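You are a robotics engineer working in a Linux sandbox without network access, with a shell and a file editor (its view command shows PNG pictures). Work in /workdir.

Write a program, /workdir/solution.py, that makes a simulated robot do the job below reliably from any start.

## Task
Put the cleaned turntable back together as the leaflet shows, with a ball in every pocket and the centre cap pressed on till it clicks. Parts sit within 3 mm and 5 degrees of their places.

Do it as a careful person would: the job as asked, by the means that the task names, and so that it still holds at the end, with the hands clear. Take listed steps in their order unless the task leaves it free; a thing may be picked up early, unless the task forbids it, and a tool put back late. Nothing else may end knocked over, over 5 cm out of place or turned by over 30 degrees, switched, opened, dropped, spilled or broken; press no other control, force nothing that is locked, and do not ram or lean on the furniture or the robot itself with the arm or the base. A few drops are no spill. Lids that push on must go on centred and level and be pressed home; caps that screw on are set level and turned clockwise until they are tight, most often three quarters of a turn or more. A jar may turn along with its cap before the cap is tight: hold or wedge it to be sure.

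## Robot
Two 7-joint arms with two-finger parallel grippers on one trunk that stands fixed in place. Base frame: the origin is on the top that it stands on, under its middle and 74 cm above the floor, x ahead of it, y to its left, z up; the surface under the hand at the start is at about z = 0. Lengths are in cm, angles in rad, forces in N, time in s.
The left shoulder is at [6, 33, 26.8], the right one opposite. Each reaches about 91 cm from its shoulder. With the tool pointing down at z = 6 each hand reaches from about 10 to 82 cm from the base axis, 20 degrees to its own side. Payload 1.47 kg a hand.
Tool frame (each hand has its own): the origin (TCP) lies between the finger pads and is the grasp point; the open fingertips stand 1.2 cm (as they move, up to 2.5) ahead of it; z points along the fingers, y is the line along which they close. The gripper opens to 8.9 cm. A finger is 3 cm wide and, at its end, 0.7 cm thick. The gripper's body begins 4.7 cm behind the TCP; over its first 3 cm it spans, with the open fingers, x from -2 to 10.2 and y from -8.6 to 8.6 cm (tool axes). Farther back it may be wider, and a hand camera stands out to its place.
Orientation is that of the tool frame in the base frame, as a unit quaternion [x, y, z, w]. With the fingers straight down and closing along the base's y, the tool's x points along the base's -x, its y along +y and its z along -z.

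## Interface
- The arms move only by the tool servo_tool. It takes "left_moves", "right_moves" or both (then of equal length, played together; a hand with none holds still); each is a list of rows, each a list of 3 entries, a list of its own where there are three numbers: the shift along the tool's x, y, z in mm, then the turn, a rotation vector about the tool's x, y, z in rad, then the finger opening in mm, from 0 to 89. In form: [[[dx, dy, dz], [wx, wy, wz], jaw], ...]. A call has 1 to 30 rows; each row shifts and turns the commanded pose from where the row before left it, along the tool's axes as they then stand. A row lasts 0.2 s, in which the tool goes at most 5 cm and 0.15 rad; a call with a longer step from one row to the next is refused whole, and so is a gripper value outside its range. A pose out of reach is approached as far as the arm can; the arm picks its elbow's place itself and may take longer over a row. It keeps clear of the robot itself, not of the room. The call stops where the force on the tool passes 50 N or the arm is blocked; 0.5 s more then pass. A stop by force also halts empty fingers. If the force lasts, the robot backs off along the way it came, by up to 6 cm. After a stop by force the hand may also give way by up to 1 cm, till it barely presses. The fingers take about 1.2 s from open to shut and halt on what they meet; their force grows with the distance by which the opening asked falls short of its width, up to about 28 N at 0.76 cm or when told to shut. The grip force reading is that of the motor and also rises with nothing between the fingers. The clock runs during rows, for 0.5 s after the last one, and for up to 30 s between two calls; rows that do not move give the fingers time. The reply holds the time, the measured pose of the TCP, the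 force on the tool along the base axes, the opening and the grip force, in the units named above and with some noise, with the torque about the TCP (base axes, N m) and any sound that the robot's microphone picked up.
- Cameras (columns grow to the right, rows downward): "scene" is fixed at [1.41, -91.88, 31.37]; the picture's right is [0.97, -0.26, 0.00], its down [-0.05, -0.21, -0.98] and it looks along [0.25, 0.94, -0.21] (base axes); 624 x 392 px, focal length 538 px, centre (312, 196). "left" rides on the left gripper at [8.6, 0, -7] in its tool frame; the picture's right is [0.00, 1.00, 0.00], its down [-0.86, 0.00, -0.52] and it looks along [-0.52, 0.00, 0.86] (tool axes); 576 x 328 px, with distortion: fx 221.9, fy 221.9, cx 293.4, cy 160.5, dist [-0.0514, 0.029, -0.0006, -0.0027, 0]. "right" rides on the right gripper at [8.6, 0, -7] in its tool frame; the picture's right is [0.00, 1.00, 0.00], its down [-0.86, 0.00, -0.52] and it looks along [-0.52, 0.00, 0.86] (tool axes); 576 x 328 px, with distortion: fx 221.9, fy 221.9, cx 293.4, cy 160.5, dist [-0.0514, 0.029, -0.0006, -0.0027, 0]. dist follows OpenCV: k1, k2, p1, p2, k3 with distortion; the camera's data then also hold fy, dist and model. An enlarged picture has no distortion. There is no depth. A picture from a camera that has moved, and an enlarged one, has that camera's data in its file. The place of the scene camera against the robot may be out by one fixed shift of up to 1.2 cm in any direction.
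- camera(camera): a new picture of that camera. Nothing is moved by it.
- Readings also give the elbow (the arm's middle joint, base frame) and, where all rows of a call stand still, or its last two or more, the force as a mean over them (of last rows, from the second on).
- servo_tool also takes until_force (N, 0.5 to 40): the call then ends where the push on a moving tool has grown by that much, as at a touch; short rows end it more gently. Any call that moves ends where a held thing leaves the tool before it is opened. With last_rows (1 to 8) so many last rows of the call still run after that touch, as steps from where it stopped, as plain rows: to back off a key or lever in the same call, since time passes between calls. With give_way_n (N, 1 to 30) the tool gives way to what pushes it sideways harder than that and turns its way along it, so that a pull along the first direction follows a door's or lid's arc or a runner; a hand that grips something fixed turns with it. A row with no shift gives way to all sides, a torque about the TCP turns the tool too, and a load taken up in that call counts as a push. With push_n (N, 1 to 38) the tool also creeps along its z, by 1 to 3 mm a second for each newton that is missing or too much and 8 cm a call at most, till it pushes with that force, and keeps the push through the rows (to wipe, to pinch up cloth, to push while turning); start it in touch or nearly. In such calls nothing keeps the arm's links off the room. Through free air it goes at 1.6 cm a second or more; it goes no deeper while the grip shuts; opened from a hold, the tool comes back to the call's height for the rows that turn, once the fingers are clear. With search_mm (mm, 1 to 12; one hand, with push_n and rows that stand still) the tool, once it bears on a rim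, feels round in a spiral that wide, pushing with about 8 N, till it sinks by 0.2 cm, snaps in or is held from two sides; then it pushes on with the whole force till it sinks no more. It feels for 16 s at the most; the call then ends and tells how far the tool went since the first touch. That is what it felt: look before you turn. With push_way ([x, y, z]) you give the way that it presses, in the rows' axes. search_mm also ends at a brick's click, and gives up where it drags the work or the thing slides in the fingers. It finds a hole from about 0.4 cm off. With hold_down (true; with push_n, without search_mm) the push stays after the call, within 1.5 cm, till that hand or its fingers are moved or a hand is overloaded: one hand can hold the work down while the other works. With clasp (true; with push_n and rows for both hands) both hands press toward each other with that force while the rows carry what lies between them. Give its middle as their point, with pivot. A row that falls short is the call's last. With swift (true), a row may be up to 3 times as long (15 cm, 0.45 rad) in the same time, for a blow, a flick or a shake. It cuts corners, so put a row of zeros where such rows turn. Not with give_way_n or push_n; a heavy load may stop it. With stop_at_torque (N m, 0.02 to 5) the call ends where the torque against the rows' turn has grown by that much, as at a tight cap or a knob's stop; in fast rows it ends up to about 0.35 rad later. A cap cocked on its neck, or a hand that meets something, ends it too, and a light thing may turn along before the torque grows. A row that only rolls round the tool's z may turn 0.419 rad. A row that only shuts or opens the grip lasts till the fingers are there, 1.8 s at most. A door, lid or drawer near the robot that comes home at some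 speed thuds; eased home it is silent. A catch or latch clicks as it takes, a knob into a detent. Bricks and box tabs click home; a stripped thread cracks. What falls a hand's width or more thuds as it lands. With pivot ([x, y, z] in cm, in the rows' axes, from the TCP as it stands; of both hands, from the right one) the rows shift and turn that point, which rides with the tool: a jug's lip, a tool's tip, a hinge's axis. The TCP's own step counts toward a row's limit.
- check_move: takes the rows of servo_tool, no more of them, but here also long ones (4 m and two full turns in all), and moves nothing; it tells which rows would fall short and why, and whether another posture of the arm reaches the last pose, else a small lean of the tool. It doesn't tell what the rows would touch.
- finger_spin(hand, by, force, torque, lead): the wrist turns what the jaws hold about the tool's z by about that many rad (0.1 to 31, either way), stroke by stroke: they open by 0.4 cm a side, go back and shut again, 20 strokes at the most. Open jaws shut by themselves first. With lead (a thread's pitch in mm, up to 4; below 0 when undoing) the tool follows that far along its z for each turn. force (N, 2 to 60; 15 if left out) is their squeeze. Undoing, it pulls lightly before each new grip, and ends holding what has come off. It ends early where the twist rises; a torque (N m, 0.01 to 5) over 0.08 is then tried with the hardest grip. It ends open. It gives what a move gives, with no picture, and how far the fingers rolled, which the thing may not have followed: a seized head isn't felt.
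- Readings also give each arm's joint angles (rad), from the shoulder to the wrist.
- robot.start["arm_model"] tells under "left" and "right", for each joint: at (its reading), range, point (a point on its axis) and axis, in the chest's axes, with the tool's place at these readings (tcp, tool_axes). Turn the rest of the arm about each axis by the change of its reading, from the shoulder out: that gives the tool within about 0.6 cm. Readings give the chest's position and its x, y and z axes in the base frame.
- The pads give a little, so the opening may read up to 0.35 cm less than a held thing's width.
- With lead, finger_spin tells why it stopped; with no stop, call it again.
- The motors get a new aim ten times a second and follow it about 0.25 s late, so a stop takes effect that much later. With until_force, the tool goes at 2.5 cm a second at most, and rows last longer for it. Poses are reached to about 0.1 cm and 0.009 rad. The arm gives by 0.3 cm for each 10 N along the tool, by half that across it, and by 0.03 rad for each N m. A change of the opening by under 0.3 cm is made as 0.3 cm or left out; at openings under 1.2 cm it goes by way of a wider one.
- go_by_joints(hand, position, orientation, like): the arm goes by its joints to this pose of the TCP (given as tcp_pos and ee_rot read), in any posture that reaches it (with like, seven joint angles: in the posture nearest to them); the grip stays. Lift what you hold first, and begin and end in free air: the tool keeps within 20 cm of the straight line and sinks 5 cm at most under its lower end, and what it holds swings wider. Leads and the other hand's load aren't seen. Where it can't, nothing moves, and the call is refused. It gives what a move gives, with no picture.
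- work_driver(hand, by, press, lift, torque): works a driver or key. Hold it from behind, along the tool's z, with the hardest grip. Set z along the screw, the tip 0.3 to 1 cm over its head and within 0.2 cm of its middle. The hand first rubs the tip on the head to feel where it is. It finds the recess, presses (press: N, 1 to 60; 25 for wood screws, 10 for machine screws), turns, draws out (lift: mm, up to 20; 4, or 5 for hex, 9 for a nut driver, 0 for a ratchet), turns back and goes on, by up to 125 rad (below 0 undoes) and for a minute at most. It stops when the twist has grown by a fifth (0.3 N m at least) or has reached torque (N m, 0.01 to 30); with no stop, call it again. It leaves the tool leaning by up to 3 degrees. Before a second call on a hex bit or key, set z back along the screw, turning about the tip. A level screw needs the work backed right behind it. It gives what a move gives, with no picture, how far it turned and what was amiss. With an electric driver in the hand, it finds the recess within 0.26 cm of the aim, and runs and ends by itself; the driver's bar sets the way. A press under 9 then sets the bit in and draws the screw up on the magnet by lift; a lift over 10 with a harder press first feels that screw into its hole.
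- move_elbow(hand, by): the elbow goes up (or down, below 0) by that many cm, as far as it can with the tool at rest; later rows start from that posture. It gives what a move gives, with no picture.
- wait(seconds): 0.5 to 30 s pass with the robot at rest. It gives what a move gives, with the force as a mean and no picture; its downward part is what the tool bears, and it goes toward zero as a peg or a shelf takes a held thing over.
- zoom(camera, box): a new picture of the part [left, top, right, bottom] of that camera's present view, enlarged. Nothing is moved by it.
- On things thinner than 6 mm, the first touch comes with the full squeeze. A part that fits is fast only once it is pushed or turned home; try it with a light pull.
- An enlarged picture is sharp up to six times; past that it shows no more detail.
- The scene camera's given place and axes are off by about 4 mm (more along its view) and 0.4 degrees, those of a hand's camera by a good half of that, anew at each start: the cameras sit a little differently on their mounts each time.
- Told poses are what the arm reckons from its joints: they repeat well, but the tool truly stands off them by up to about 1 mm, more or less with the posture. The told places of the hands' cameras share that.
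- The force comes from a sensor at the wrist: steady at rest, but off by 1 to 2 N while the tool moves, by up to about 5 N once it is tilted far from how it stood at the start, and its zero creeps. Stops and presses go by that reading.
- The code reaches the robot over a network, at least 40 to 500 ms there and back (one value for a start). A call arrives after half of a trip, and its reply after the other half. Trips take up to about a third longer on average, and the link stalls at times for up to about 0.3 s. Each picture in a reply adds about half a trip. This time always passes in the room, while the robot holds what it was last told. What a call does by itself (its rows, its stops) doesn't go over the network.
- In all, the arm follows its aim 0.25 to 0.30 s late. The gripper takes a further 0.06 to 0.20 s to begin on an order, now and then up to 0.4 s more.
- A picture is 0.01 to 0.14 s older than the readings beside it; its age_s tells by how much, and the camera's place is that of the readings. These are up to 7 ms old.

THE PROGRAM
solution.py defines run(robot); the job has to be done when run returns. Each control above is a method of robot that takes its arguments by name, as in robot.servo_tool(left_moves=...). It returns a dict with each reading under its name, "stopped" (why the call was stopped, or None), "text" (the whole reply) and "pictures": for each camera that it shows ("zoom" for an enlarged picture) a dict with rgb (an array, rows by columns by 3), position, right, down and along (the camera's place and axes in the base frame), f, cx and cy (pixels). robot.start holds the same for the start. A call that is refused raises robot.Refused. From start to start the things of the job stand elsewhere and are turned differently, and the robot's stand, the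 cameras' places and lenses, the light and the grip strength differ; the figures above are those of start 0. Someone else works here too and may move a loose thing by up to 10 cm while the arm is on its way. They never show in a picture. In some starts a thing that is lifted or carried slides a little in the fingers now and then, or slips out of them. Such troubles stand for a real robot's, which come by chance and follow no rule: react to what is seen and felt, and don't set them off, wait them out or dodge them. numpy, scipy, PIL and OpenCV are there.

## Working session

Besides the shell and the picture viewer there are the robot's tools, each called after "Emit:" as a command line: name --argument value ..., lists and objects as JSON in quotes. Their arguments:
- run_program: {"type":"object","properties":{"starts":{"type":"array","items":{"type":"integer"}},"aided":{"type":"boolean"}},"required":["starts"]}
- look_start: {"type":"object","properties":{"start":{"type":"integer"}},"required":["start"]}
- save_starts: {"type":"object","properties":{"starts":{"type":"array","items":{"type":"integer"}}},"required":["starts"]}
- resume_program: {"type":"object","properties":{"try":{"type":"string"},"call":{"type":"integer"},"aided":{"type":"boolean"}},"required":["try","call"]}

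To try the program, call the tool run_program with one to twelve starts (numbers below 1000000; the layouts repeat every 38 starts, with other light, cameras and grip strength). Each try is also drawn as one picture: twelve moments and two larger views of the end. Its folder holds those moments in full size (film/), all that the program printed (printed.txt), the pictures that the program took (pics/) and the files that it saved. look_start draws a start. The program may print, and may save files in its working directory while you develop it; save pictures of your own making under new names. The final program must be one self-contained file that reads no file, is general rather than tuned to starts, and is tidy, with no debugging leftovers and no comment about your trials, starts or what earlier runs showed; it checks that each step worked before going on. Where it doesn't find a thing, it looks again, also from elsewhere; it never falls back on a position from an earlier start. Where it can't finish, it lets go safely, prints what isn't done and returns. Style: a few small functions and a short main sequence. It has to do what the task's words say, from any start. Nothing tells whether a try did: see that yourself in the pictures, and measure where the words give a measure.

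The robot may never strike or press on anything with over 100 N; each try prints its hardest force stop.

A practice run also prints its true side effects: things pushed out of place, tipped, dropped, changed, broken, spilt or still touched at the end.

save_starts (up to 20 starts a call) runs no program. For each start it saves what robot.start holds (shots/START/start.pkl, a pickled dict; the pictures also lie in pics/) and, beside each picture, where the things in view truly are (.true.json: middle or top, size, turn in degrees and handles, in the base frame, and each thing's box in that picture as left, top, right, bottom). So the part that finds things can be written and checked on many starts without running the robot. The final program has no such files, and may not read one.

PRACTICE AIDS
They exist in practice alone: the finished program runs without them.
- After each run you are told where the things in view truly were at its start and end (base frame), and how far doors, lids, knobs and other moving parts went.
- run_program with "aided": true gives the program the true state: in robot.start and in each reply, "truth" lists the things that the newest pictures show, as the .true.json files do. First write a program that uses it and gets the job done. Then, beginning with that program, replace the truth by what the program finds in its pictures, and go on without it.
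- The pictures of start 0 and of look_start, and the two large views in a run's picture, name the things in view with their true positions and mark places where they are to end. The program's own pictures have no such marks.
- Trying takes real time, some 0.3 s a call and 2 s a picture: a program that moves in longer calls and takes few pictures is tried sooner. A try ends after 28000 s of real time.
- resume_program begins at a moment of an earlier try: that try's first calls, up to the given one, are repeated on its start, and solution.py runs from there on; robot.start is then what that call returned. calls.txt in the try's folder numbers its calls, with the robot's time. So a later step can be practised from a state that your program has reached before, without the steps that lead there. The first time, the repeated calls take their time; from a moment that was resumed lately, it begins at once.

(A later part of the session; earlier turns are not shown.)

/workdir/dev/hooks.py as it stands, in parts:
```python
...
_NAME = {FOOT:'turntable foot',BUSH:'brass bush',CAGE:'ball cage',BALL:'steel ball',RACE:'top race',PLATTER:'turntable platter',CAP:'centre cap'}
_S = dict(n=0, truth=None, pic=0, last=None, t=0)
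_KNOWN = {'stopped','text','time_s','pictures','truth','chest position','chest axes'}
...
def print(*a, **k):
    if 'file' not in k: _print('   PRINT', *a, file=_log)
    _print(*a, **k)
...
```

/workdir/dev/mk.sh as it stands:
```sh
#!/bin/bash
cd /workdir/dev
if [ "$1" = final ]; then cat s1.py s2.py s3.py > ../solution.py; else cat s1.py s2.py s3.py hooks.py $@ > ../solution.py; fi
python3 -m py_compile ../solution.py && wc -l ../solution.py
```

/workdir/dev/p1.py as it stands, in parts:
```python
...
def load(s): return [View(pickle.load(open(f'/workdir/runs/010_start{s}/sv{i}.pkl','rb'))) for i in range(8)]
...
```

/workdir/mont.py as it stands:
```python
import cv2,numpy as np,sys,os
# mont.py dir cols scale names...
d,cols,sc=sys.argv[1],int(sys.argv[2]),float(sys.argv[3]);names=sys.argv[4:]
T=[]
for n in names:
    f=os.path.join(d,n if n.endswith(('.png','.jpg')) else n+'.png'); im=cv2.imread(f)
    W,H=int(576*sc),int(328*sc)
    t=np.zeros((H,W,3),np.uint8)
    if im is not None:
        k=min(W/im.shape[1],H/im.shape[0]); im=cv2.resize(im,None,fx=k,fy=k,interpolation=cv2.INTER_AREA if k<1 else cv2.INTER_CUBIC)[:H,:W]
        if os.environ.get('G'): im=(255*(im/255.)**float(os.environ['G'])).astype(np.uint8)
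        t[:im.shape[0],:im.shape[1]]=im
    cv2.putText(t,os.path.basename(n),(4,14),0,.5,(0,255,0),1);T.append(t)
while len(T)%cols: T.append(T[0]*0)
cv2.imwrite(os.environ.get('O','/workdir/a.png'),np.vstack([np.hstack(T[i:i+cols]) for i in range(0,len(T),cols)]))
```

Emit:
run_program --starts '[2,7,14,17,19,22,28,33]' --aided true

```text
start 2: the program ran to its end; ended at 14 s after 6 calls; force stops 0; side effects: none; picture: runs/023_start2/film.png
truly, at the start (base frame, cm): brass bush middle [40.1, 19.2, 1.9], turned -141.0 degrees; ball cage middle [19.6, -20.7, 0.7], turned 179.0 degrees; steel ball middle [52.8, -26.1, 0.8], turned -116.0 degrees; steel ball middle [41.5, 1.1, 0.8], turned -93.0 degrees; steel ball middle [59.3, -16.5, 0.8], turned 28.0 degrees; steel ball middle [41.5, -26.8, 0.8], turned 66.0 degrees; steel ball middle [10.8, 6.6, 0.8], turned -133.0 degrees; steel ball middle [38.8, 6.6, 0.8], turned 22.0 degrees; steel ball middle [45.8, -15.8, 0.8], turned 6.0 degrees; steel ball middle [58.3, -20.4, 0.8], turned 160.0 degrees; top race middle [37.0, 27.8, 0.9], turned -95.0 degrees; turntable platter middle [32.6, 49.4, 1.5], turned 16.0 degrees; centre cap middle [27.6, -9.4, 0.6], turned 85.0 degrees; turntable foot middle [28.6, 12.0, 5.3], turned -90.0 degrees; leaflet middle [57.4, 12.2, 13.3], turned -88.0 degrees; ball holder middle [37.1, -13.5, 0.7], turned -90.0 degrees
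truly, at the end (base frame, cm): brass bush middle [40.1, 19.2, 1.9], turned -141.0 degrees; ball cage middle [19.6, -20.7, 0.7], turned 179.0 degrees; steel ball middle [52.8, -26.1, 0.8], turned -116.0 degrees; steel ball middle [41.5, 1.1, 0.8], turned -93.0 degrees; steel ball middle [59.3, -16.5, 0.8], turned 28.0 degrees; steel ball middle [41.5, -26.8, 0.8], turned 66.0 degrees; steel ball middle [10.8, 6.6, 0.8], turned -133.0 degrees; steel ball middle [38.8, 6.6, 0.8], turned 22.0 degrees; steel ball middle [45.8, -15.8, 0.8], turned 6.0 degrees; steel ball middle [58.3, -20.4, 0.8], turned 160.0 degrees; top race middle [37.0, 27.8, 0.9], turned -95.0 degrees; turntable platter middle [32.6, 49.4, 1.5], turned 16.0 degrees; centre cap middle [27.6, -9.4, 0.6], turned 85.0 degrees; chocolate brownie middle [25.6, -65.0, 1.1], turned -96.0 degrees; heart topper middle [31.8, 78.3, 5.4], turned -90.0 degrees
lution.py", line 1069, in call
    if t['name'] in _NAME.values(): _S['all'][t['name'].split()[-1] + str(tuple(t['centre']))] = t['tilt']
                                    ~~^^^^^^^
KeyError: 'all'

start 7: the program ran to its end; ended at 15 s after 6 calls; force stops 0; side effects: none; picture: runs/023_start7/film.png
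truly, at the start (base frame, cm): brass bush middle [50.6, -21.1, 1.9], turned -135.0 degrees; ball cage middle [18.7, -21.2, 0.7], turned -73.0 degrees; steel ball middle [18.8, 4.7, 0.8], turned 114.0 degrees; steel ball middle [47.5, 12.3, 0.8], turned 10.0 degrees; steel ball middle [45.5, 0.1, 0.8], turned 59.0 degrees; steel ball middle [41.1, -4.3, 0.8], turned 134.0 degrees; steel ball middle [35.8, -4.4, 0.8], turned -43.0 degrees; steel ball middle [50.3, 16.3, 0.8], turned 69.0 degrees; steel ball middle [47.5, -4.0, 0.8], turned 70.0 degrees; steel ball middle [47.6, 8.1, 0.8], turned -108.0 degrees; top race middle [40.4, 24.9, 0.9], turned -74.0 degrees; turntable platter middle [41.8, 50.3, 1.5], turned -142.0 degrees; centre cap middle [21.9, 18.3, 0.6], turned -46.0 degrees; ball holder middle [42.1, -18.5, 0.7], turned -90.0 degrees; turntable foot middle [33.6, 7.0, 5.3], turned -90.0 degrees; leaflet middle [63.1, 5.8, 13.3], turned -90.0 degrees
truly, at the end (base frame, cm): brass bush middle [50.6, -21.1, 1.9], turned -135.0 degrees; ball cage middle [18.7, -21.2, 0.7], turned -73.0 degrees; steel ball middle [18.8, 4.7, 0.8], turned 114.0 degrees; steel ball middle [47.5, 12.3, 0.8], turned 10.0 degrees; steel ball middle [45.5, 0.1, 0.8], turned 59.0 degrees; steel ball middle [41.1, -4.3, 0.8], turned 134.0 degrees; steel ball middle [35.8, -4.4, 0.8], turned -43.0 degrees; steel ball middle [50.3, 16.3, 0.8], turned 69.0 degrees; steel ball middle [47.5, -4.0, 0.8], turned 70.0 degrees; steel ball middle [47.6, 8.1, 0.8], turned -108.0 degrees; top race middle [40.4, 24.9, 0.9], turned -74.0 degrees; turntable platter middle [41.8, 50.3, 1.5], turned -142.0 degrees; centre cap middle [21.9, 18.3, 0.6], turned -46.0 degrees; chocolate brownie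 middle [30.6, -70.0, 1.1], turned -96.0 degrees; heart topper middle [36.8, 73.3, 5.4], turned -90.0 degrees; cake candle middle [31.6, 73.3, 5.0], turned -90.0 degrees
lution.py", line 1069, in call
    if t['name'] in _NAME.values(): _S['all'][t['name'].split()[-1] + str(tuple(t['centre']))] = t['tilt']
                                    ~~^^^^^^^
KeyError: 'all'

start 14: the program ran to its end; ended at 14 s after 6 calls; force stops 0; side effects: none; picture: runs/023_start14/film.png
truly, at the start (base frame, cm): ball cage middle [23.9, -21.1, 0.7], turned 1.0 degrees; steel ball middle [32.9, -20.8, 0.8], turned -119.0 degrees; steel ball middle [45.5, -12.9, 0.8], turned 167.0 degrees; steel ball middle [31.1, -34.0, 0.8], turned -105.0 degrees; steel ball middle [44.6, -43.2, 0.8], turned 176.0 degrees; steel ball middle [22.3, -12.0, 0.8], turned 74.0 degrees; steel ball middle [46.2, -5.3, 0.8], turned -146.0 degrees; steel ball middle [52.4, -26.8, 0.8], turned 15.0 degrees; steel ball middle [50.5, -10.0, 0.8], turned -120.0 degrees; top race middle [37.3, 13.5, 0.9], turned -96.0 degrees; turntable platter middle [46.5, 35.5, 1.5], turned 105.0 degrees; centre cap middle [15.0, 0.9, 0.6], turned -113.0 degrees; leaflet middle [63.5, -3.0, 13.3], turned -90.0 degrees; turntable foot middle [33.6, -3.0, 5.3], turned -90.0 degrees; ball holder middle [42.1, -28.5, 0.7], turned -90.0 degrees
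truly, at the end (base frame, cm): brass bush middle [5.1, -9.8, 1.9], turned 80.0 degrees; ball cage middle [23.9, -21.1, 0.7], turned 1.0 degrees; steel ball middle [32.9, -20.8, 0.8], turned -119.0 degrees; steel ball middle [45.5, -12.9, 0.8], turned 167.0 degrees; steel ball middle [31.1, -34.0, 0.8], turned -105.0 degrees; steel ball middle [44.6, -43.2, 0.8], turned 176.0 degrees; steel ball middle [22.3, -12.0, 0.8], turned 74.0 degrees; steel ball middle [46.2, -5.3, 0.8], turned -146.0 degrees; steel ball middle [52.4, -26.8, 0.8], turned 15.0 degrees; steel ball middle [50.5, -10.0, 0.8], turned -120.0 degrees; top race middle [37.3, 13.5, 0.9], turned -96.0 degrees; turntable platter middle [46.5, 35.5, 1.5], turned 105.0 degrees; centre cap middle [15.0, 0.9, 0.6], turned -113.0 degrees; heart topper middle [36.8, 63.3, 5.4], turned -90.0 degrees; cake candle middle [31.6, 63.3, 5.0], turned -90.0 degrees; sugar rose middle [26.4, 63.3, 2.7], turned -90.0 degrees
lution.py", line 1069, in call
    if t['name'] in _NAME.values(): _S['all'][t['name'].split()[-1] + str(tuple(t['centre']))] = t['tilt']
                                    ~~^^^^^^^
KeyError: 'all'

start 17: the program ran to its end; ended at 14 s after 6 calls; force stops 0; side effects: none; picture: runs/023_start17/film.png
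truly, at the start (base frame, cm): brass bush middle [49.7, 3.9, 1.9], turned -26.0 degrees; ball cage middle [27.8, -4.9, 0.7], turned -62.0 degrees; steel ball middle [24.9, -15.3, 0.8], turned -23.0 degrees; steel ball middle [50.5, -6.5, 0.8], turned -156.0 degrees; steel ball middle [50.8, -2.4, 0.8], turned -111.0 degrees; steel ball middle [8.2, 0.1, 0.8], turned -91.0 degrees; steel ball middle [18.9, 22.2, 0.8], turned 144.0 degrees; steel ball middle [21.2, -16.4, 0.8], turned -92.0 degrees; steel ball middle [38.7, -24.3, 0.8], turned 141.0 degrees; steel ball middle [47.7, 18.1, 0.8], turned -6.0 degrees; top race middle [46.1, 33.9, 0.9], turned -99.0 degrees; turntable platter middle [18.7, 54.1, 1.5], turned -53.0 degrees; centre cap middle [30.5, 29.9, 0.6], turned 84.0 degrees; ball holder middle [42.1, -8.5, 0.7], turned -90.0 degrees; turntable foot middle [33.6, 17.0, 5.3], turned -90.0 degrees; leaflet middle [63.5, 17.0, 13.3], turned -90.0 degrees
truly, at the end (base frame, cm): brass bush middle [49.7, 3.9, 1.9], turned -26.0 degrees; ball cage middle [27.8, -4.9, 0.7], turned -62.0 degrees; steel ball middle [24.9, -15.3, 0.8], turned -23.0 degrees; steel ball middle [50.5, -6.5, 0.8], turned -156.0 degrees; steel ball middle [50.8, -2.4, 0.8], turned -111.0 degrees; steel ball middle [8.2, 0.1, 0.8], turned -91.0 degrees; steel ball middle [18.9, 22.2, 0.8], turned 144.0 degrees; steel ball middle [21.2, -16.4, 0.8], turned -92.0 degrees; steel ball middle [38.7, -24.3, 0.8], turned 141.0 degrees; steel ball middle [47.7, 18.1, 0.8], turned -6.0 degrees; top race middle [46.1, 33.9, 0.9], turned -99.0 degrees; turntable platter middle [18.7, 54.1, 1.5], turned -53.0 degrees; centre cap middle [30.5, 29.9, 0.6], turned 84.0 degrees; chocolate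 brownie middle [30.6, -60.0, 1.1], turned -96.0 degrees; turntable foot middle [33.6, 17.0, 5.3], turned -90.0 degrees
lution.py", line 1069, in call
    if t['name'] in _NAME.values(): _S['all'][t['name'].split()[-1] + str(tuple(t['centre']))] = t['tilt']
                                    ~~^^^^^^^
KeyError: 'all'

start 19: the program ran to its end; ended at 17 s after 6 calls; force stops 0; side effects: none; picture: runs/023_start19/film.png
truly, at the start (base frame, cm): brass bush middle [26.7, 21.4, 1.9], turned -145.0 degrees; ball cage middle [24.2, -28.0, 0.7], turned 118.0 degrees; steel ball middle [43.9, -3.1, 0.8], turned -68.0 degrees; steel ball middle [47.8, 10.3, 0.8], turned -134.0 degrees; steel ball middle [53.7, -26.1, 0.8], turned -16.0 degrees; steel ball middle [21.2, 2.8, 0.8], turned -177.0 degrees; steel ball middle [49.4, -4.2, 0.8], turned 96.0 degrees; steel ball middle [8.5, 0.8, 0.8], turned -115.0 degrees; steel ball middle [45.1, 5.8, 0.8], turned 15.0 degrees; steel ball middle [50.1, -25.6, 0.8], turned -40.0 degrees; top race middle [36.0, 23.9, 0.9], turned -102.0 degrees; turntable platter middle [42.2, 45.4, 1.5], turned -84.0 degrees; centre cap middle [21.2, 19.9, 0.6], turned -71.0 degrees; ball holder middle [42.1, -18.5, 0.7], turned -90.0 degrees; turntable foot middle [33.6, 7.0, 5.3], turned -90.0 degrees; leaflet middle [63.0, 8.8, 13.3], turned -89.0 degrees
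truly, at the end (base frame, cm): brass bush middle [26.7, 21.4, 1.9], turned -145.0 degrees; ball cage middle [24.2, -28.0, 0.7], turned 118.0 degrees; steel ball middle [43.9, -3.1, 0.8], turned -68.0 degrees; steel ball middle [47.8, 10.3, 0.8], turned -134.0 degrees; steel ball middle [53.7, -26.1, 0.8], turned -16.0 degrees; steel ball middle [21.2, 2.8, 0.8], turned -177.0 degrees; steel ball middle [49.4, -4.2, 0.8], turned 96.0 degrees; steel ball middle [8.5, 0.8, 0.8], turned -115.0 degrees; steel ball middle [45.1, 5.8, 0.8], turned 15.0 degrees; steel ball middle [50.1, -25.6, 0.8], turned -40.0 degrees; top race middle [36.0, 23.9, 0.9], turned -102.0 degrees; turntable platter middle [42.2, 45.4, 1.5], turned -84.0 degrees; centre cap middle [21.2, 19.9, 0.6], turned -71.0 degrees; chocolate brownie middle [30.6, -70.0, 1.1], turned -96.0 degrees; heart topper middle [36.8, 73.3, 5.4], turned -90.0 degrees; cake candle middle [31.6, 73.3, 5.0], turned -90.0 degrees
lution.py", line 1069, in call
    if t['name'] in _NAME.values(): _S['all'][t['name'].split()[-1] + str(tuple(t['centre']))] = t['tilt']
                                    ~~^^^^^^^
KeyError: 'all'

start 22: the program ran to its end; ended at 13 s after 6 calls; force stops 0; side effects: none; picture: runs/023_start22/film.png
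truly, at the start (base frame, cm): brass bush middle [49.7, -32.7, 1.9], turned -25.0 degrees; ball cage middle [13.9, -45.3, 0.7], turned 10.0 degrees; steel ball middle [53.0, -51.8, 0.8], turned 160.0 degrees; steel ball middle [37.2, -64.7, 0.8], turned 96.0 degrees; steel ball middle [44.7, -35.7, 0.8], turned 46.0 degrees; steel ball middle [18.6, -32.6, 0.8], turned -178.0 degrees; steel ball middle [24.3, -40.5, 0.8], turned -56.0 degrees; steel ball middle [28.5, -45.9, 0.8], turned -85.0 degrees; steel ball middle [50.2, -19.8, 0.8], turned 120.0 degrees; steel ball middle [53.5, -61.3, 0.8], turned -61.0 degrees; top race middle [44.5, -8.2, 0.9], turned -91.0 degrees; turntable platter middle [23.1, 7.5, 1.5], turned -66.0 degrees; centre cap middle [20.1, -18.2, 0.6], turned -88.0 degrees; turntable foot middle [33.6, -23.0, 5.3], turned -90.0 degrees; leaflet middle [62.9, -23.7, 13.3], turned -90.0 degrees
truly, at the end (base frame, cm): brass bush middle [49.7, -32.7, 1.9], turned -25.0 degrees; ball cage middle [13.9, -45.3, 0.7], turned 10.0 degrees; steel ball middle [53.0, -51.8, 0.8], turned 160.0 degrees; steel ball middle [37.2, -64.7, 0.8], turned 96.0 degrees; steel ball middle [44.7, -35.7, 0.8], turned 46.0 degrees; steel ball middle [18.6, -32.6, 0.8], turned -178.0 degrees; steel ball middle [24.3, -40.5, 0.8], turned -56.0 degrees; steel ball middle [28.5, -45.9, 0.8], turned -85.0 degrees; steel ball middle [50.2, -19.8, 0.8], turned 120.0 degrees; steel ball middle [53.5, -61.3, 0.8], turned -61.0 degrees; top race middle [44.5, -8.2, 0.9], turned -91.0 degrees; turntable platter middle [23.1, 7.5, 1.5], turned -66.0 degrees; centre cap middle [20.1, -18.2, 0.6], turned -88.0 degrees; heart topper middle [36.8, 43.3, 5.4], turned -90.0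 degrees; cake candle middle [36.8, 48.5, 5.0], turned -90.0 degrees; cake candle middle [31.6, 43.3, 5.0], turned -90.0 degrees
lution.py", line 1069, in call
    if t['name'] in _NAME.values(): _S['all'][t['name'].split()[-1] + str(tuple(t['centre']))] = t['tilt']
                                    ~~^^^^^^^
KeyError: 'all'

start 28: the program ran to its end; ended at 17 s after 6 calls; force stops 0; side effects: none; picture: runs/023_start28/film.png
truly, at the start (base frame, cm): brass bush middle [23.3, 3.4, 1.9], turned -41.0 degrees; ball cage middle [18.5, -7.3, 0.7], turned -77.0 degrees; steel ball middle [10.8, 14.5, 0.8], turned 60.0 degrees; steel ball middle [36.6, 13.4, 0.8], turned -83.0 degrees; steel ball middle [18.6, -24.1, 0.8], turned -39.0 degrees; steel ball middle [34.9, 7.5, 0.8], turned 137.0 degrees; steel ball middle [19.6, -17.2, 0.8], turned 148.0 degrees; steel ball middle [28.4, 4.4, 0.8], turned 149.0 degrees; steel ball middle [34.7, 2.3, 0.8], turned 119.0 degrees; steel ball middle [26.9, -20.6, 0.8], turned -106.0 degrees; top race middle [27.2, 33.5, 0.9], turned -98.0 degrees; turntable platter middle [23.4, 57.5, 1.5], turned -84.0 degrees; centre cap middle [2.8, 12.1, 0.6], turned -33.0 degrees; leaflet middle [51.6, 11.7, 13.3], turned -89.0 degrees; turntable foot middle [23.6, 17.0, 5.3], turned -90.0 degrees; ball holder middle [32.1, -8.5, 0.7], turned -90.0 degrees
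truly, at the end (base frame, cm): brass bush middle [23.3, 3.4, 1.9], turned -41.0 degrees; ball cage middle [18.5, -7.3, 0.7], turned -77.0 degrees; steel ball middle [10.8, 14.5, 0.8], turned 60.0 degrees; steel ball middle [36.6, 13.4, 0.8], turned -83.0 degrees; steel ball middle [18.6, -24.1, 0.8], turned -39.0 degrees; steel ball middle [34.9, 7.5, 0.8], turned 137.0 degrees; steel ball middle [19.6, -17.2, 0.8], turned 148.0 degrees; steel ball middle [28.4, 4.4, 0.8], turned 149.0 degrees; steel ball middle [34.7, 2.3, 0.8], turned 119.0 degrees; steel ball middle [26.9, -20.6, 0.8], turned -106.0 degrees; top race middle [27.2, 33.5, 0.9], turned -98.0 degrees; turntable platter middle [23.4, 57.5, 1.5], turned -84.0 degrees; centre cap middle [2.8, 12.1, 0.6], turned -33.0 degrees; chocolate brownie middle [20.6, -60.0, 1.1], turned -96.0 degrees; turntable foot middle [23.6, 17.0, 5.3], turned -90.0 degrees
lution.py", line 1069, in call
    if t['name'] in _NAME.values(): _S['all'][t['name'].split()[-1] + str(tuple(t['centre']))] = t['tilt']
                                    ~~^^^^^^^
KeyError: 'all'

start 33: the program ran to its end; ended at 14 s after 6 calls; force stops 0; side effects: none; picture: runs/023_start33/film.png
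truly, at the start (base frame, cm): brass bush middle [33.7, 1.0, 1.9], turned 119.0 degrees; ball cage middle [20.9, -8.2, 0.7], turned 137.0 degrees; steel ball middle [53.0, -5.9, 0.8], turned -111.0 degrees; steel ball middle [61.1, -5.1, 0.8], turned 132.0 degrees; steel ball middle [28.5, 2.7, 0.8], turned 89.0 degrees; steel ball middle [43.6, 7.0, 0.8], turned 73.0 degrees; steel ball middle [48.9, 6.6, 0.8], turned -28.0 degrees; steel ball middle [44.2, 1.7, 0.8], turned -145.0 degrees; steel ball middle [44.1, 12.5, 0.8], turned 10.0 degrees; steel ball middle [38.5, -25.4, 0.8], turned -68.0 degrees; top race middle [35.6, 32.1, 0.9], turned -84.0 degrees; turntable platter middle [34.7, 58.8, 1.5], turned 19.0 degrees; centre cap middle [14.7, 22.2, 0.6], turned -31.0 degrees; turntable foot middle [33.6, 17.0, 5.3], turned -90.0 degrees; leaflet middle [62.8, 20.7, 13.3], turned -89.0 degrees; ball holder middle [41.6, -10.8, 0.7], turned -91.0 degrees
truly, at the end (base frame, cm): brass bush middle [33.7, 1.0, 1.9], turned 119.0 degrees; ball cage middle [20.9, -8.2, 0.7], turned 137.0 degrees; steel ball middle [53.0, -5.9, 0.8], turned -111.0 degrees; steel ball middle [61.1, -5.1, 0.8], turned 132.0 degrees; steel ball middle [28.5, 2.7, 0.8], turned 89.0 degrees; steel ball middle [43.6, 7.0, 0.8], turned 73.0 degrees; steel ball middle [48.9, 6.6, 0.8], turned -28.0 degrees; steel ball middle [44.2, 1.7, 0.8], turned -145.0 degrees; steel ball middle [44.1, 12.5, 0.8], turned 10.0 degrees; steel ball middle [38.5, -25.4, 0.8], turned -68.0 degrees; top race middle [35.6, 32.1, 0.9], turned -84.0 degrees; turntable platter middle [34.7, 58.8, 1.5], turned 19.0 degrees; centre cap middle [14.7, 22.2, 0.6], turned -31.0 degrees; chocolate brownie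 middle [30.6, -60.0, 1.1], turned -96.0 degrees; turntable foot middle [33.6, 17.0, 5.3], turned -90.0 degrees; leaflet middle [62.8, 20.7, 13.3], turned -89.0 degrees
lution.py", line 1069, in call
    if t['name'] in _NAME.values(): _S['all'][t['name'].split()[-1] + str(tuple(t['centre']))] = t['tilt']
                                    ~~^^^^^^^
KeyError: 'all'
```

```bash
cd /workdir/dev && sed -i 's/_S = dict(n=0, truth=None, pic=0, last=None, t=0)/_S = dict(n=0, truth=None, pic=0, last=None, t=0, all={})/' hooks.py && ./mk.sh && python3 -m pyflakes ../solution.py 2>/dev/null | head
```

```text
1136 ../solution.py
```

Emit:
run_program --starts '[2]' --aided true

```text
start 2: the program ran to its end; ended at 971 s after 722 calls; force stops 0; side effects: none; picture: runs/024_start2/film.png
truly, at the start (base frame, cm): brass bush middle [40.1, 19.2, 1.9], turned -141.0 degrees; ball cage middle [19.6, -20.7, 0.7], turned 179.0 degrees; steel ball middle [52.8, -26.1, 0.8], turned -116.0 degrees; steel ball middle [41.5, 1.1, 0.8], turned -93.0 degrees; steel ball middle [59.3, -16.5, 0.8], turned 28.0 degrees; steel ball middle [41.5, -26.8, 0.8], turned 66.0 degrees; steel ball middle [10.8, 6.6, 0.8], turned -133.0 degrees; steel ball middle [38.8, 6.6, 0.8], turned 22.0 degrees; steel ball middle [45.8, -15.8, 0.8], turned 6.0 degrees; steel ball middle [58.3, -20.4, 0.8], turned 160.0 degrees; top race middle [37.0, 27.8, 0.9], turned -95.0 degrees; turntable platter middle [32.6, 49.4, 1.5], turned 16.0 degrees; centre cap middle [27.6, -9.4, 0.6], turned 85.0 degrees; turntable foot middle [28.6, 12.0, 5.3], turned -90.0 degrees; leaflet middle [57.4, 12.2, 13.3], turned -88.0 degrees; ball holder middle [37.1, -13.5, 0.7], turned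 -90.0 degrees
truly, at the end (base frame, cm): brass bush middle [28.6, 12.0, 7.9], turned -161.0 degrees; ball cage middle [28.7, 12.0, 6.7], turned -157.0 degrees; steel ball middle [27.1, 15.8, 6.8], turned -9.0 degrees; steel ball middle [27.1, 8.2, 6.8], turned -84.0 degrees; steel ball middle [32.5, 10.6, 6.8], turned 93.0 degrees; steel ball middle [24.8, 10.4, 6.8], turned 154.0 degrees; steel ball middle [2.8, 5.4, 0.8], turned 51.0 degrees; steel ball middle [32.5, 13.8, 6.8], turned 54.0 degrees; steel ball middle [30.2, 16.0, 6.8], turned 65.0 degrees; steel ball middle [30.3, 8.2, 6.8], turned -145.0 degrees; top race middle [37.0, 27.8, 0.9], turned -95.0 degrees; turntable platter middle [32.6, 49.4, 1.5], turned 16.0 degrees; centre cap middle [27.6, -9.4, 0.6], turned 85.0 degrees; heart topper middle [31.8, 78.3, 5.4], turned -90.0 degrees; cake candle middle [26.6, 78.3, 5.0], turned -90.0 degrees; chocolate brownie middle [25.6, -65.0, 1.1], turned -96.0 degrees
Once more, as the cage is not in the fingers.
Once more, as there is no way for a hand to get where it is needed.
Once more, as the fingers met something on their way round the ball.
Once more, as the fingers met something on their way round the ball.
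Once more, as the fingers met something on their way round the ball.
Once more, as the fingers met something on their way round the ball.
Stopped, as the fingers met something on their way round the ball. Not mounted: ball, top race, platter, centre cap
```

```bash
cd /workdir/runs/024_start2; grep -n "HELD" log.txt | cut -c1-120; grep -n -B6 "PRINT" log.txt | grep -v "zoom\|check" | cut -c1-230 | head -40; grep TRUTH log.txt | cut -c1-700 | head -3; grep -c "check " log.txt;  grep "check " log.txt | sed 's/.*(row [0-9]*: //' | cut -c1-40 | sort | uniq -c
```

```text
67:   HELD bush true-est in tool axes [ 0.02  0.03 -0.  ] tilt 0 lean 0.0
125:   HELD cage true-est in tool axes [ 0.15  0.05 -0.03] tilt 0 lean -0.0
152:   HELD ball true-est in tool axes [ 0.15  0.04 -0.03] tilt 1 lean -0.0
155:   HELD ball true-est in tool axes [ 0.15  0.04 -0.03] tilt 1 lean -0.0
175:   HELD ball true-est in tool axes [ 0.06 -0.01  0.  ] tilt 1 lean 0.0
178:   HELD ball true-est in tool axes [ 0.16 -0.    0.  ] tilt 1 lean 0.0
198:   HELD ball true-est in tool axes [ 0.13 -0.04 -0.07] tilt 0 lean 0.0
201:   HELD ball true-est in tool axes [ 0.13 -0.04 -0.07] tilt 0 lean 0.0
221:   HELD ball true-est in tool axes [ 0.09  0.01 -0.11] tilt 5 lean -0.01
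224:   HELD ball true-est in tool axes [ 0.09  0.01 -0.11] tilt 5 lean -0.01
244:   HELD ball true-est in tool axes [ 0.07 -0.   -0.02] tilt 6 lean 0.01
247:   HELD ball true-est in tool axes [ 0.07 -0.   -0.02] tilt 6 lean 0.01
267:   HELD ball true-est in tool axes [ 0.05 -0.04 -0.02] tilt 5 lean 0.0
270:   HELD ball true-est in tool axes [ 0.05 -0.04 -0.02] tilt 5 lean 0.0
291:   HELD ball true-est in tool axes [0.14 0.01 0.01] tilt 4 lean 0.0
294:   HELD ball true-est in tool axes [ 0.14  0.01 -0.09] tilt 4 lean 0.0
86-   SEE cage [ 19.48 -20.72   0.  ] off [-0.02 -0.22] dr=0.037 q=0.96 s=0.64 TRUE d=[0.12 0.02] z=0.0 tilt=0 z0 0.0
87-72 t=154.3 l [19.48, -20.53, 8.03] F [-0.4, 0.2, -0.1] w 4.07 g 0.0 pick<put_on<mount  
88-73 t=157.6 l [19.47, -20.57, 3.17] F [-0.5, 0.0, -0.2] w 4.07 g 0.1 feel<pick<put_on<mount  
89-74 t=158.9 l [19.5, -20.55, 3.15] F [-0.3, 0.1, -0.2] w 2.73 g 27.9 set_jaw<pick<put_on<mount  
90-75 t=160.3 l [19.53, -20.55, 5.68] F [0.0, 0.2, -0.6] w 2.73 g 27.3 shift<pick<put_on<mount  
91-77 t=164.8 l [24.75, 10.86, 15.97] F [-0.1, 0.0, 0.0] w 0.0 g 18.2 go<approach<put_on<mount stopped in row 17 (left hand): the held thing left the tool 
92:   PRINT Once more, as the cage is not in the fingers.
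--
397:   PRINT Once more, as there is no way for a hand to get where it is needed.
--
466-426 t=617.7 r [2.78, 5.21, 9.05] F [0.2, -0.5, 0.0] w 2.93 g 0.0 go<approach<hover_over<pick<put_ball<mount  
468-   SEE ball [2.66 5.39 0.  ] off [-0.09 -0.11] dr=0.060 q=0.65 s=0.55 TRUE d=[0.14 0.01] z=-0.2 tilt=83 z0 0.0
469-428 t=618.9 r [2.62, 5.05, 8.01] F [0.3, -0.3, 0.2] w 2.93 g 0.2 pick<put_ball<mount  
470-429 t=620.3 r [2.58, 5.06, 7.44] F [0.2, -0.3, -0.2] w 2.93 g 0.1 feel<pick<put_ball<mount  
471:   PRINT Once more, as the fingers met something on their way round the ball.
--
542-499 t=703.1 r [2.69, 5.43, 8.93] F [-0.2, -0.1, 0.4] w 3.12 g 0.1 go<approach<hover_over<pick<put_ball<mount  
544-   SEE ball [2.66 5.39 0.  ] off [-0.09 -0.36] dr=0.057 q=0.62 s=0.55 TRUE d=[0.14 0.01] z=-0.2 tilt=83 z0 0.0
545-501 t=704.3 r [2.67, 5.02, 8.01] F [-0.2, -0.3, 0.5] w 3.12 g 0.0 pick<put_ball<mount  
546-502 t=705.7 r [2.63, 5.02, 7.41] F [0.1, -0.3, 0.1] w 3.12 g 0.2 feel<pick<put_ball<mount  
547:   PRINT Once more, as the fingers met something on their way round the ball.
--
618-572 t=789.3 r [2.74, 5.12, 8.97] F [0.2, -0.2, 0.0] w 2.93 g 0.1 go<approach<hover_over<pick<put_ball<mount  
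620-   SEE ball [2.63 5.39 0.  ] off [-0.12 -0.11] dr=0.053 q=0.65 s=0.57 TRUE d=[0.17 0.01] z=-0.2 tilt=83 z0 0.0
621-574 t=790.5 r [2.58, 5.03, 7.98] F [0.1, -0.4, 0.4] w 2.93 g 0.1 pick<put_ball<mount  
622-575 t=791.8 r [2.59, 5.05, 7.46] F [0.3, -0.4, 0.3] w 2.93 g 0.1 feel<pick<put_ball<mount  
623:   PRINT Once more, as the fingers met something on their way round the ball.
--
694-645 t=874.6 r [2.92, 5.24, 9.08] F [0.1, -0.3, 0.1] w 2.97 g 0.1 go<approach<hover_over<pick<put_ball<mount  
696-   SEE ball [2.74 5.52 0.  ] off [-0.51 -0.23] dr=-0.054 q=0.55 s=0.53 TRUE d=[ 0.06 -0.12] z=-0.2 tilt=83 z0 0.0
697-647 t=875.8 r [2.56, 5.08, 8.02] F [0.4, -0.2, 0.1] w 2.97 g 0.1 pick<put_ball<mount  
698-648 t=877.1 r [2.54, 5.08, 7.38] F [0.5, -0.9, 0.0] w 2.97 g 0.1 feel<pick<put_ball<mount  
699:   PRINT Once more, as the fingers met something on their way round the ball.
--
770-718 t=960.6 r [2.49, 5.1, 9.08] F [0.7, -0.3, -0.3] w 3.12 g 0.0 go<approach<hover_over<pick<put_ball<mount  
772-   SEE ball [2.62 5.38 0.  ] off [ 0.12 -0.12] dr=0.055 q=0.69 s=0.59 TRUE d=[0.18 0.02] z=-0.2 tilt=83 z0 0.0
773-720 t=961.9 r [2.52, 5.02, 8.13] F [1.3, -0.1, 0.1] w 3.12 g 0.1 pick<put_ball<mount  
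774-721 t=964.0 r [2.42, 5.06, 7.39] F [0.7, -0.2, 0.0] w 3.12 g 0.0 feel<pick<put_ball<mount  
775:   PRINT Stopped, as the fingers met something on their way round the ball. Not mounted: ball, top race, platter, centre cap
   TRUTH [('ball(2.8, 5.4, 0.8)', 83), ('ball(38.8, 6.6, 0.8)', 0), ('ball(41.5, -26.8, 0.8)', 0), ('ball(41.5, 1.1, 0.8)', 0), ('ball(45.8, -15.8, 0.8)', 0), ('ball(52.8, -26.1, 0.8)', 0), ('ball(58.3, -20.4, 0.8)', 0), ('ball(59.3, -16.5, 0.8)', 0), ('bush(28.6, 12.0, 7.9)', 0), ('cage(15.8, 8.6, 0.7)', 0), ('cap(27.6, -9.4, 0.6)', 0), ('foot(28.6, 12.0, 5.3)', 0), ('platter(32.6, 49.4, 1.5)', 0), ('race(37.0, 27.8, 0.9)', 0)]
   TRUTH [('ball(2.8, 5.4, 0.8)', 83), ('ball(24.8, 10.4, 6.8)', 1), ('ball(27.1, 15.8, 6.8)', 19), ('ball(27.1, 8.2, 6.8)', 2), ('ball(30.2, 16.0, 6.8)', 5), ('ball(30.3, 8.2, 6.8)', 4), ('ball(32.5, 10.6, 6.8)', 4), ('ball(32.5, 13.8, 6.8)', 2), ('bush(28.6, 12.0, 7.9)', 0), ('cage(28.7, 12.0, 6.7)', 0), ('cap(27.6, -9.4, 0.6)', 0), ('foot(28.6, 12.0, 5.3)', 0), ('platter(32.6, 49.4, 1.5)', 0), ('race(37.0, 27.8, 0.9)', 0)]
   TRUTH [('ball(2.8, 5.4, 0.8)', 83), ('ball(24.8, 10.4, 6.8)', 1), ('ball(27.1, 15.8, 6.8)', 19), ('ball(27.1, 8.2, 6.8)', 2), ('ball(30.2, 16.0, 6.8)', 5), ('ball(30.3, 8.2, 6.8)', 4), ('ball(32.5, 10.6, 6.8)', 4), ('ball(32.5, 13.8, 6.8)', 2), ('bush(28.6, 12.0, 7.9)', 0), ('cage(28.7, 12.0, 6.7)', 0), ('cap(27.6, -9.4, 0.6)', 0), ('foot(28.6, 12.0, 5.3)', 0), ('platter(32.6, 49.4, 1.5)', 0), ('race(37.0, 27.8, 0.9)', 0)]
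338
     12 the arm would meet the other arm; short 
    326 the arm would meet the robot's body; sho
```

View /workdir/runs/024_start2/film.png

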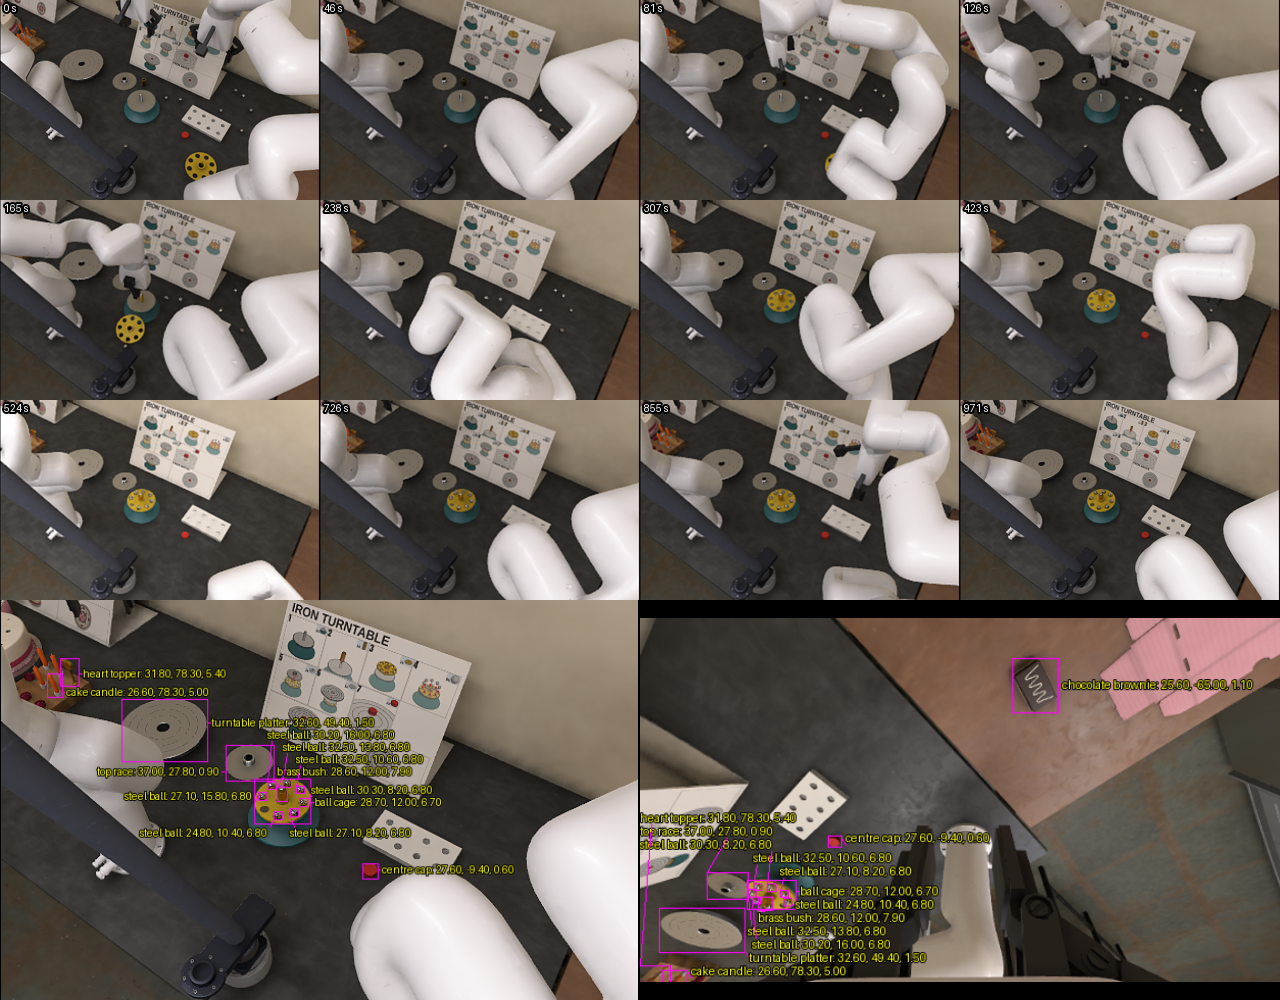

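```bash
cd /workdir/runs/024_start2; sed -n '395,397p;460,470p' log.txt | cut -c1-200; grep -n "^42[6-9]\|^429" calls.txt | cut -c1-300; python3 - <<'EOF'
import pickle,glob,numpy as np
from scipy.spatial.transform import Rotation as R
for f in sorted(glob.glob('v*_ball.pkl'))[-5:]:
    d=pickle.load(open(f,'rb')); st=d['state']; h=d['hand']; M=R.from_quat(st[h+'_ee_rot']).as_matrix()
    print(f,h,st[h+'_tcp_pos'],'x',M[:,0].round(2),'z',M[:,2].round(2),np.round(st[h+'_joint angles'],1))
EOF
ls pics | tail -5; python3 /workdir/mont.py . 3 0.8 $(ls pics/*left.png | tail -2) $(ls pics/*right.png | tail -3) $(ls v*_ball.jpg | tail -1)
```

```text
357 check right hand would fall short: row 7, 8, 9 (row 7: the arm would meet the robot's body; short by 1.7 cm and 0.087 rad; no clear posture reaches the last
358 check left hand would fall short: row 8, 9 (row 8: the arm would meet the robot's body; short by 6.1 cm and 0.0 rad; no clear posture reaches the last pose 
   PRINT Once more, as there is no way for a hand to get where it is needed.
419 check right hand would fall short: row 8, 9 (row 8: the arm would meet the robot's body; short by 0.6 cm and 0.0 rad; no clear posture reaches the last pose
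420 check right hand would fall short: row 8, 9 (row 8: the arm would meet the robot's body; short by 18.7 cm and 0.0 rad; no clear posture reaches the last pos
421 check right hand would fall short: row 9 (row 9: the arm would meet the robot's body; short by 3.0 cm and 0.0 rad; no clear posture reaches the last pose fr
422 check right hand would fall short: row 8, 9 (row 8: the arm would meet the robot's body; short by 9.2 cm and 0.0 rad; no clear posture reaches the last pose
423 check right hand would fall short: row 8, 9 (row 8: the arm would meet the robot's body; short by 6.8 cm and 0.0 rad; no clear posture reaches the last pose
424 check right hand would fall short: row 8, 9 (row 8: the arm would meet the robot's body; short by 17.3 cm and 0.0 rad; no clear posture reaches the last pos
426 t=617.7 r [2.78, 5.21, 9.05] F [0.2, -0.5, 0.0] w 2.93 g 0.0 go<approach<hover_over<pick<put_ball<mount  
427 zoom right pic 76 look_closely<pick<put_ball<mount
   SEE ball [2.66 5.39 0.  ] off [-0.09 -0.11] dr=0.060 q=0.65 s=0.55 TRUE d=[0.14 0.01] z=-0.2 tilt=83 z0 0.0
428 t=618.9 r [2.62, 5.05, 8.01] F [0.3, -0.3, 0.2] w 2.93 g 0.2 pick<put_ball<mount  
429 t=620.3 r [2.58, 5.06, 7.44] F [0.2, -0.3, -0.2] w 2.93 g 0.1 feel<pick<put_ball<mount  
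426:426 617.7 s servo_tool
427:427 617.9 s zoom
428:428 618.9 s servo_tool
429:429 620.3 s servo_tool
v076_ball.pkl right [2.78, 5.21, 9.05] x [ 0.41  0.89 -0.2 ] z [-0.08 -0.18 -0.98] [-0.2 -0.3  1.8  2.4  0.4  0.9  0.2]
v085_ball.pkl right [2.69, 5.43, 8.93] x [ 0.41  0.89 -0.2 ] z [-0.08 -0.18 -0.98] [ 0.4  0.2  1.2  2.4 -0.1  0.9  0.6]
v094_ball.pkl right [2.74, 5.12, 8.97] x [ 0.42  0.89 -0.2 ] z [-0.08 -0.18 -0.98] [ 0.4  0.2  1.3  2.4 -0.1  0.9  0.6]
v103_ball.pkl right [2.92, 5.24, 9.08] x [ 0.42  0.88 -0.2 ] z [-0.08 -0.18 -0.98] [ 0.6  0.1  1.   2.4 -0.   0.9  0.5]
v112_ball.pkl right [2.49, 5.1, 9.08] x [ 0.41  0.89 -0.2 ] z [-0.08 -0.18 -0.98] [0.7 0.1 1.  2.4 0.  0.9 0.5]
715_right.png
717_right.json
717_right.png
770_zoom.json
770_zoom.png
```

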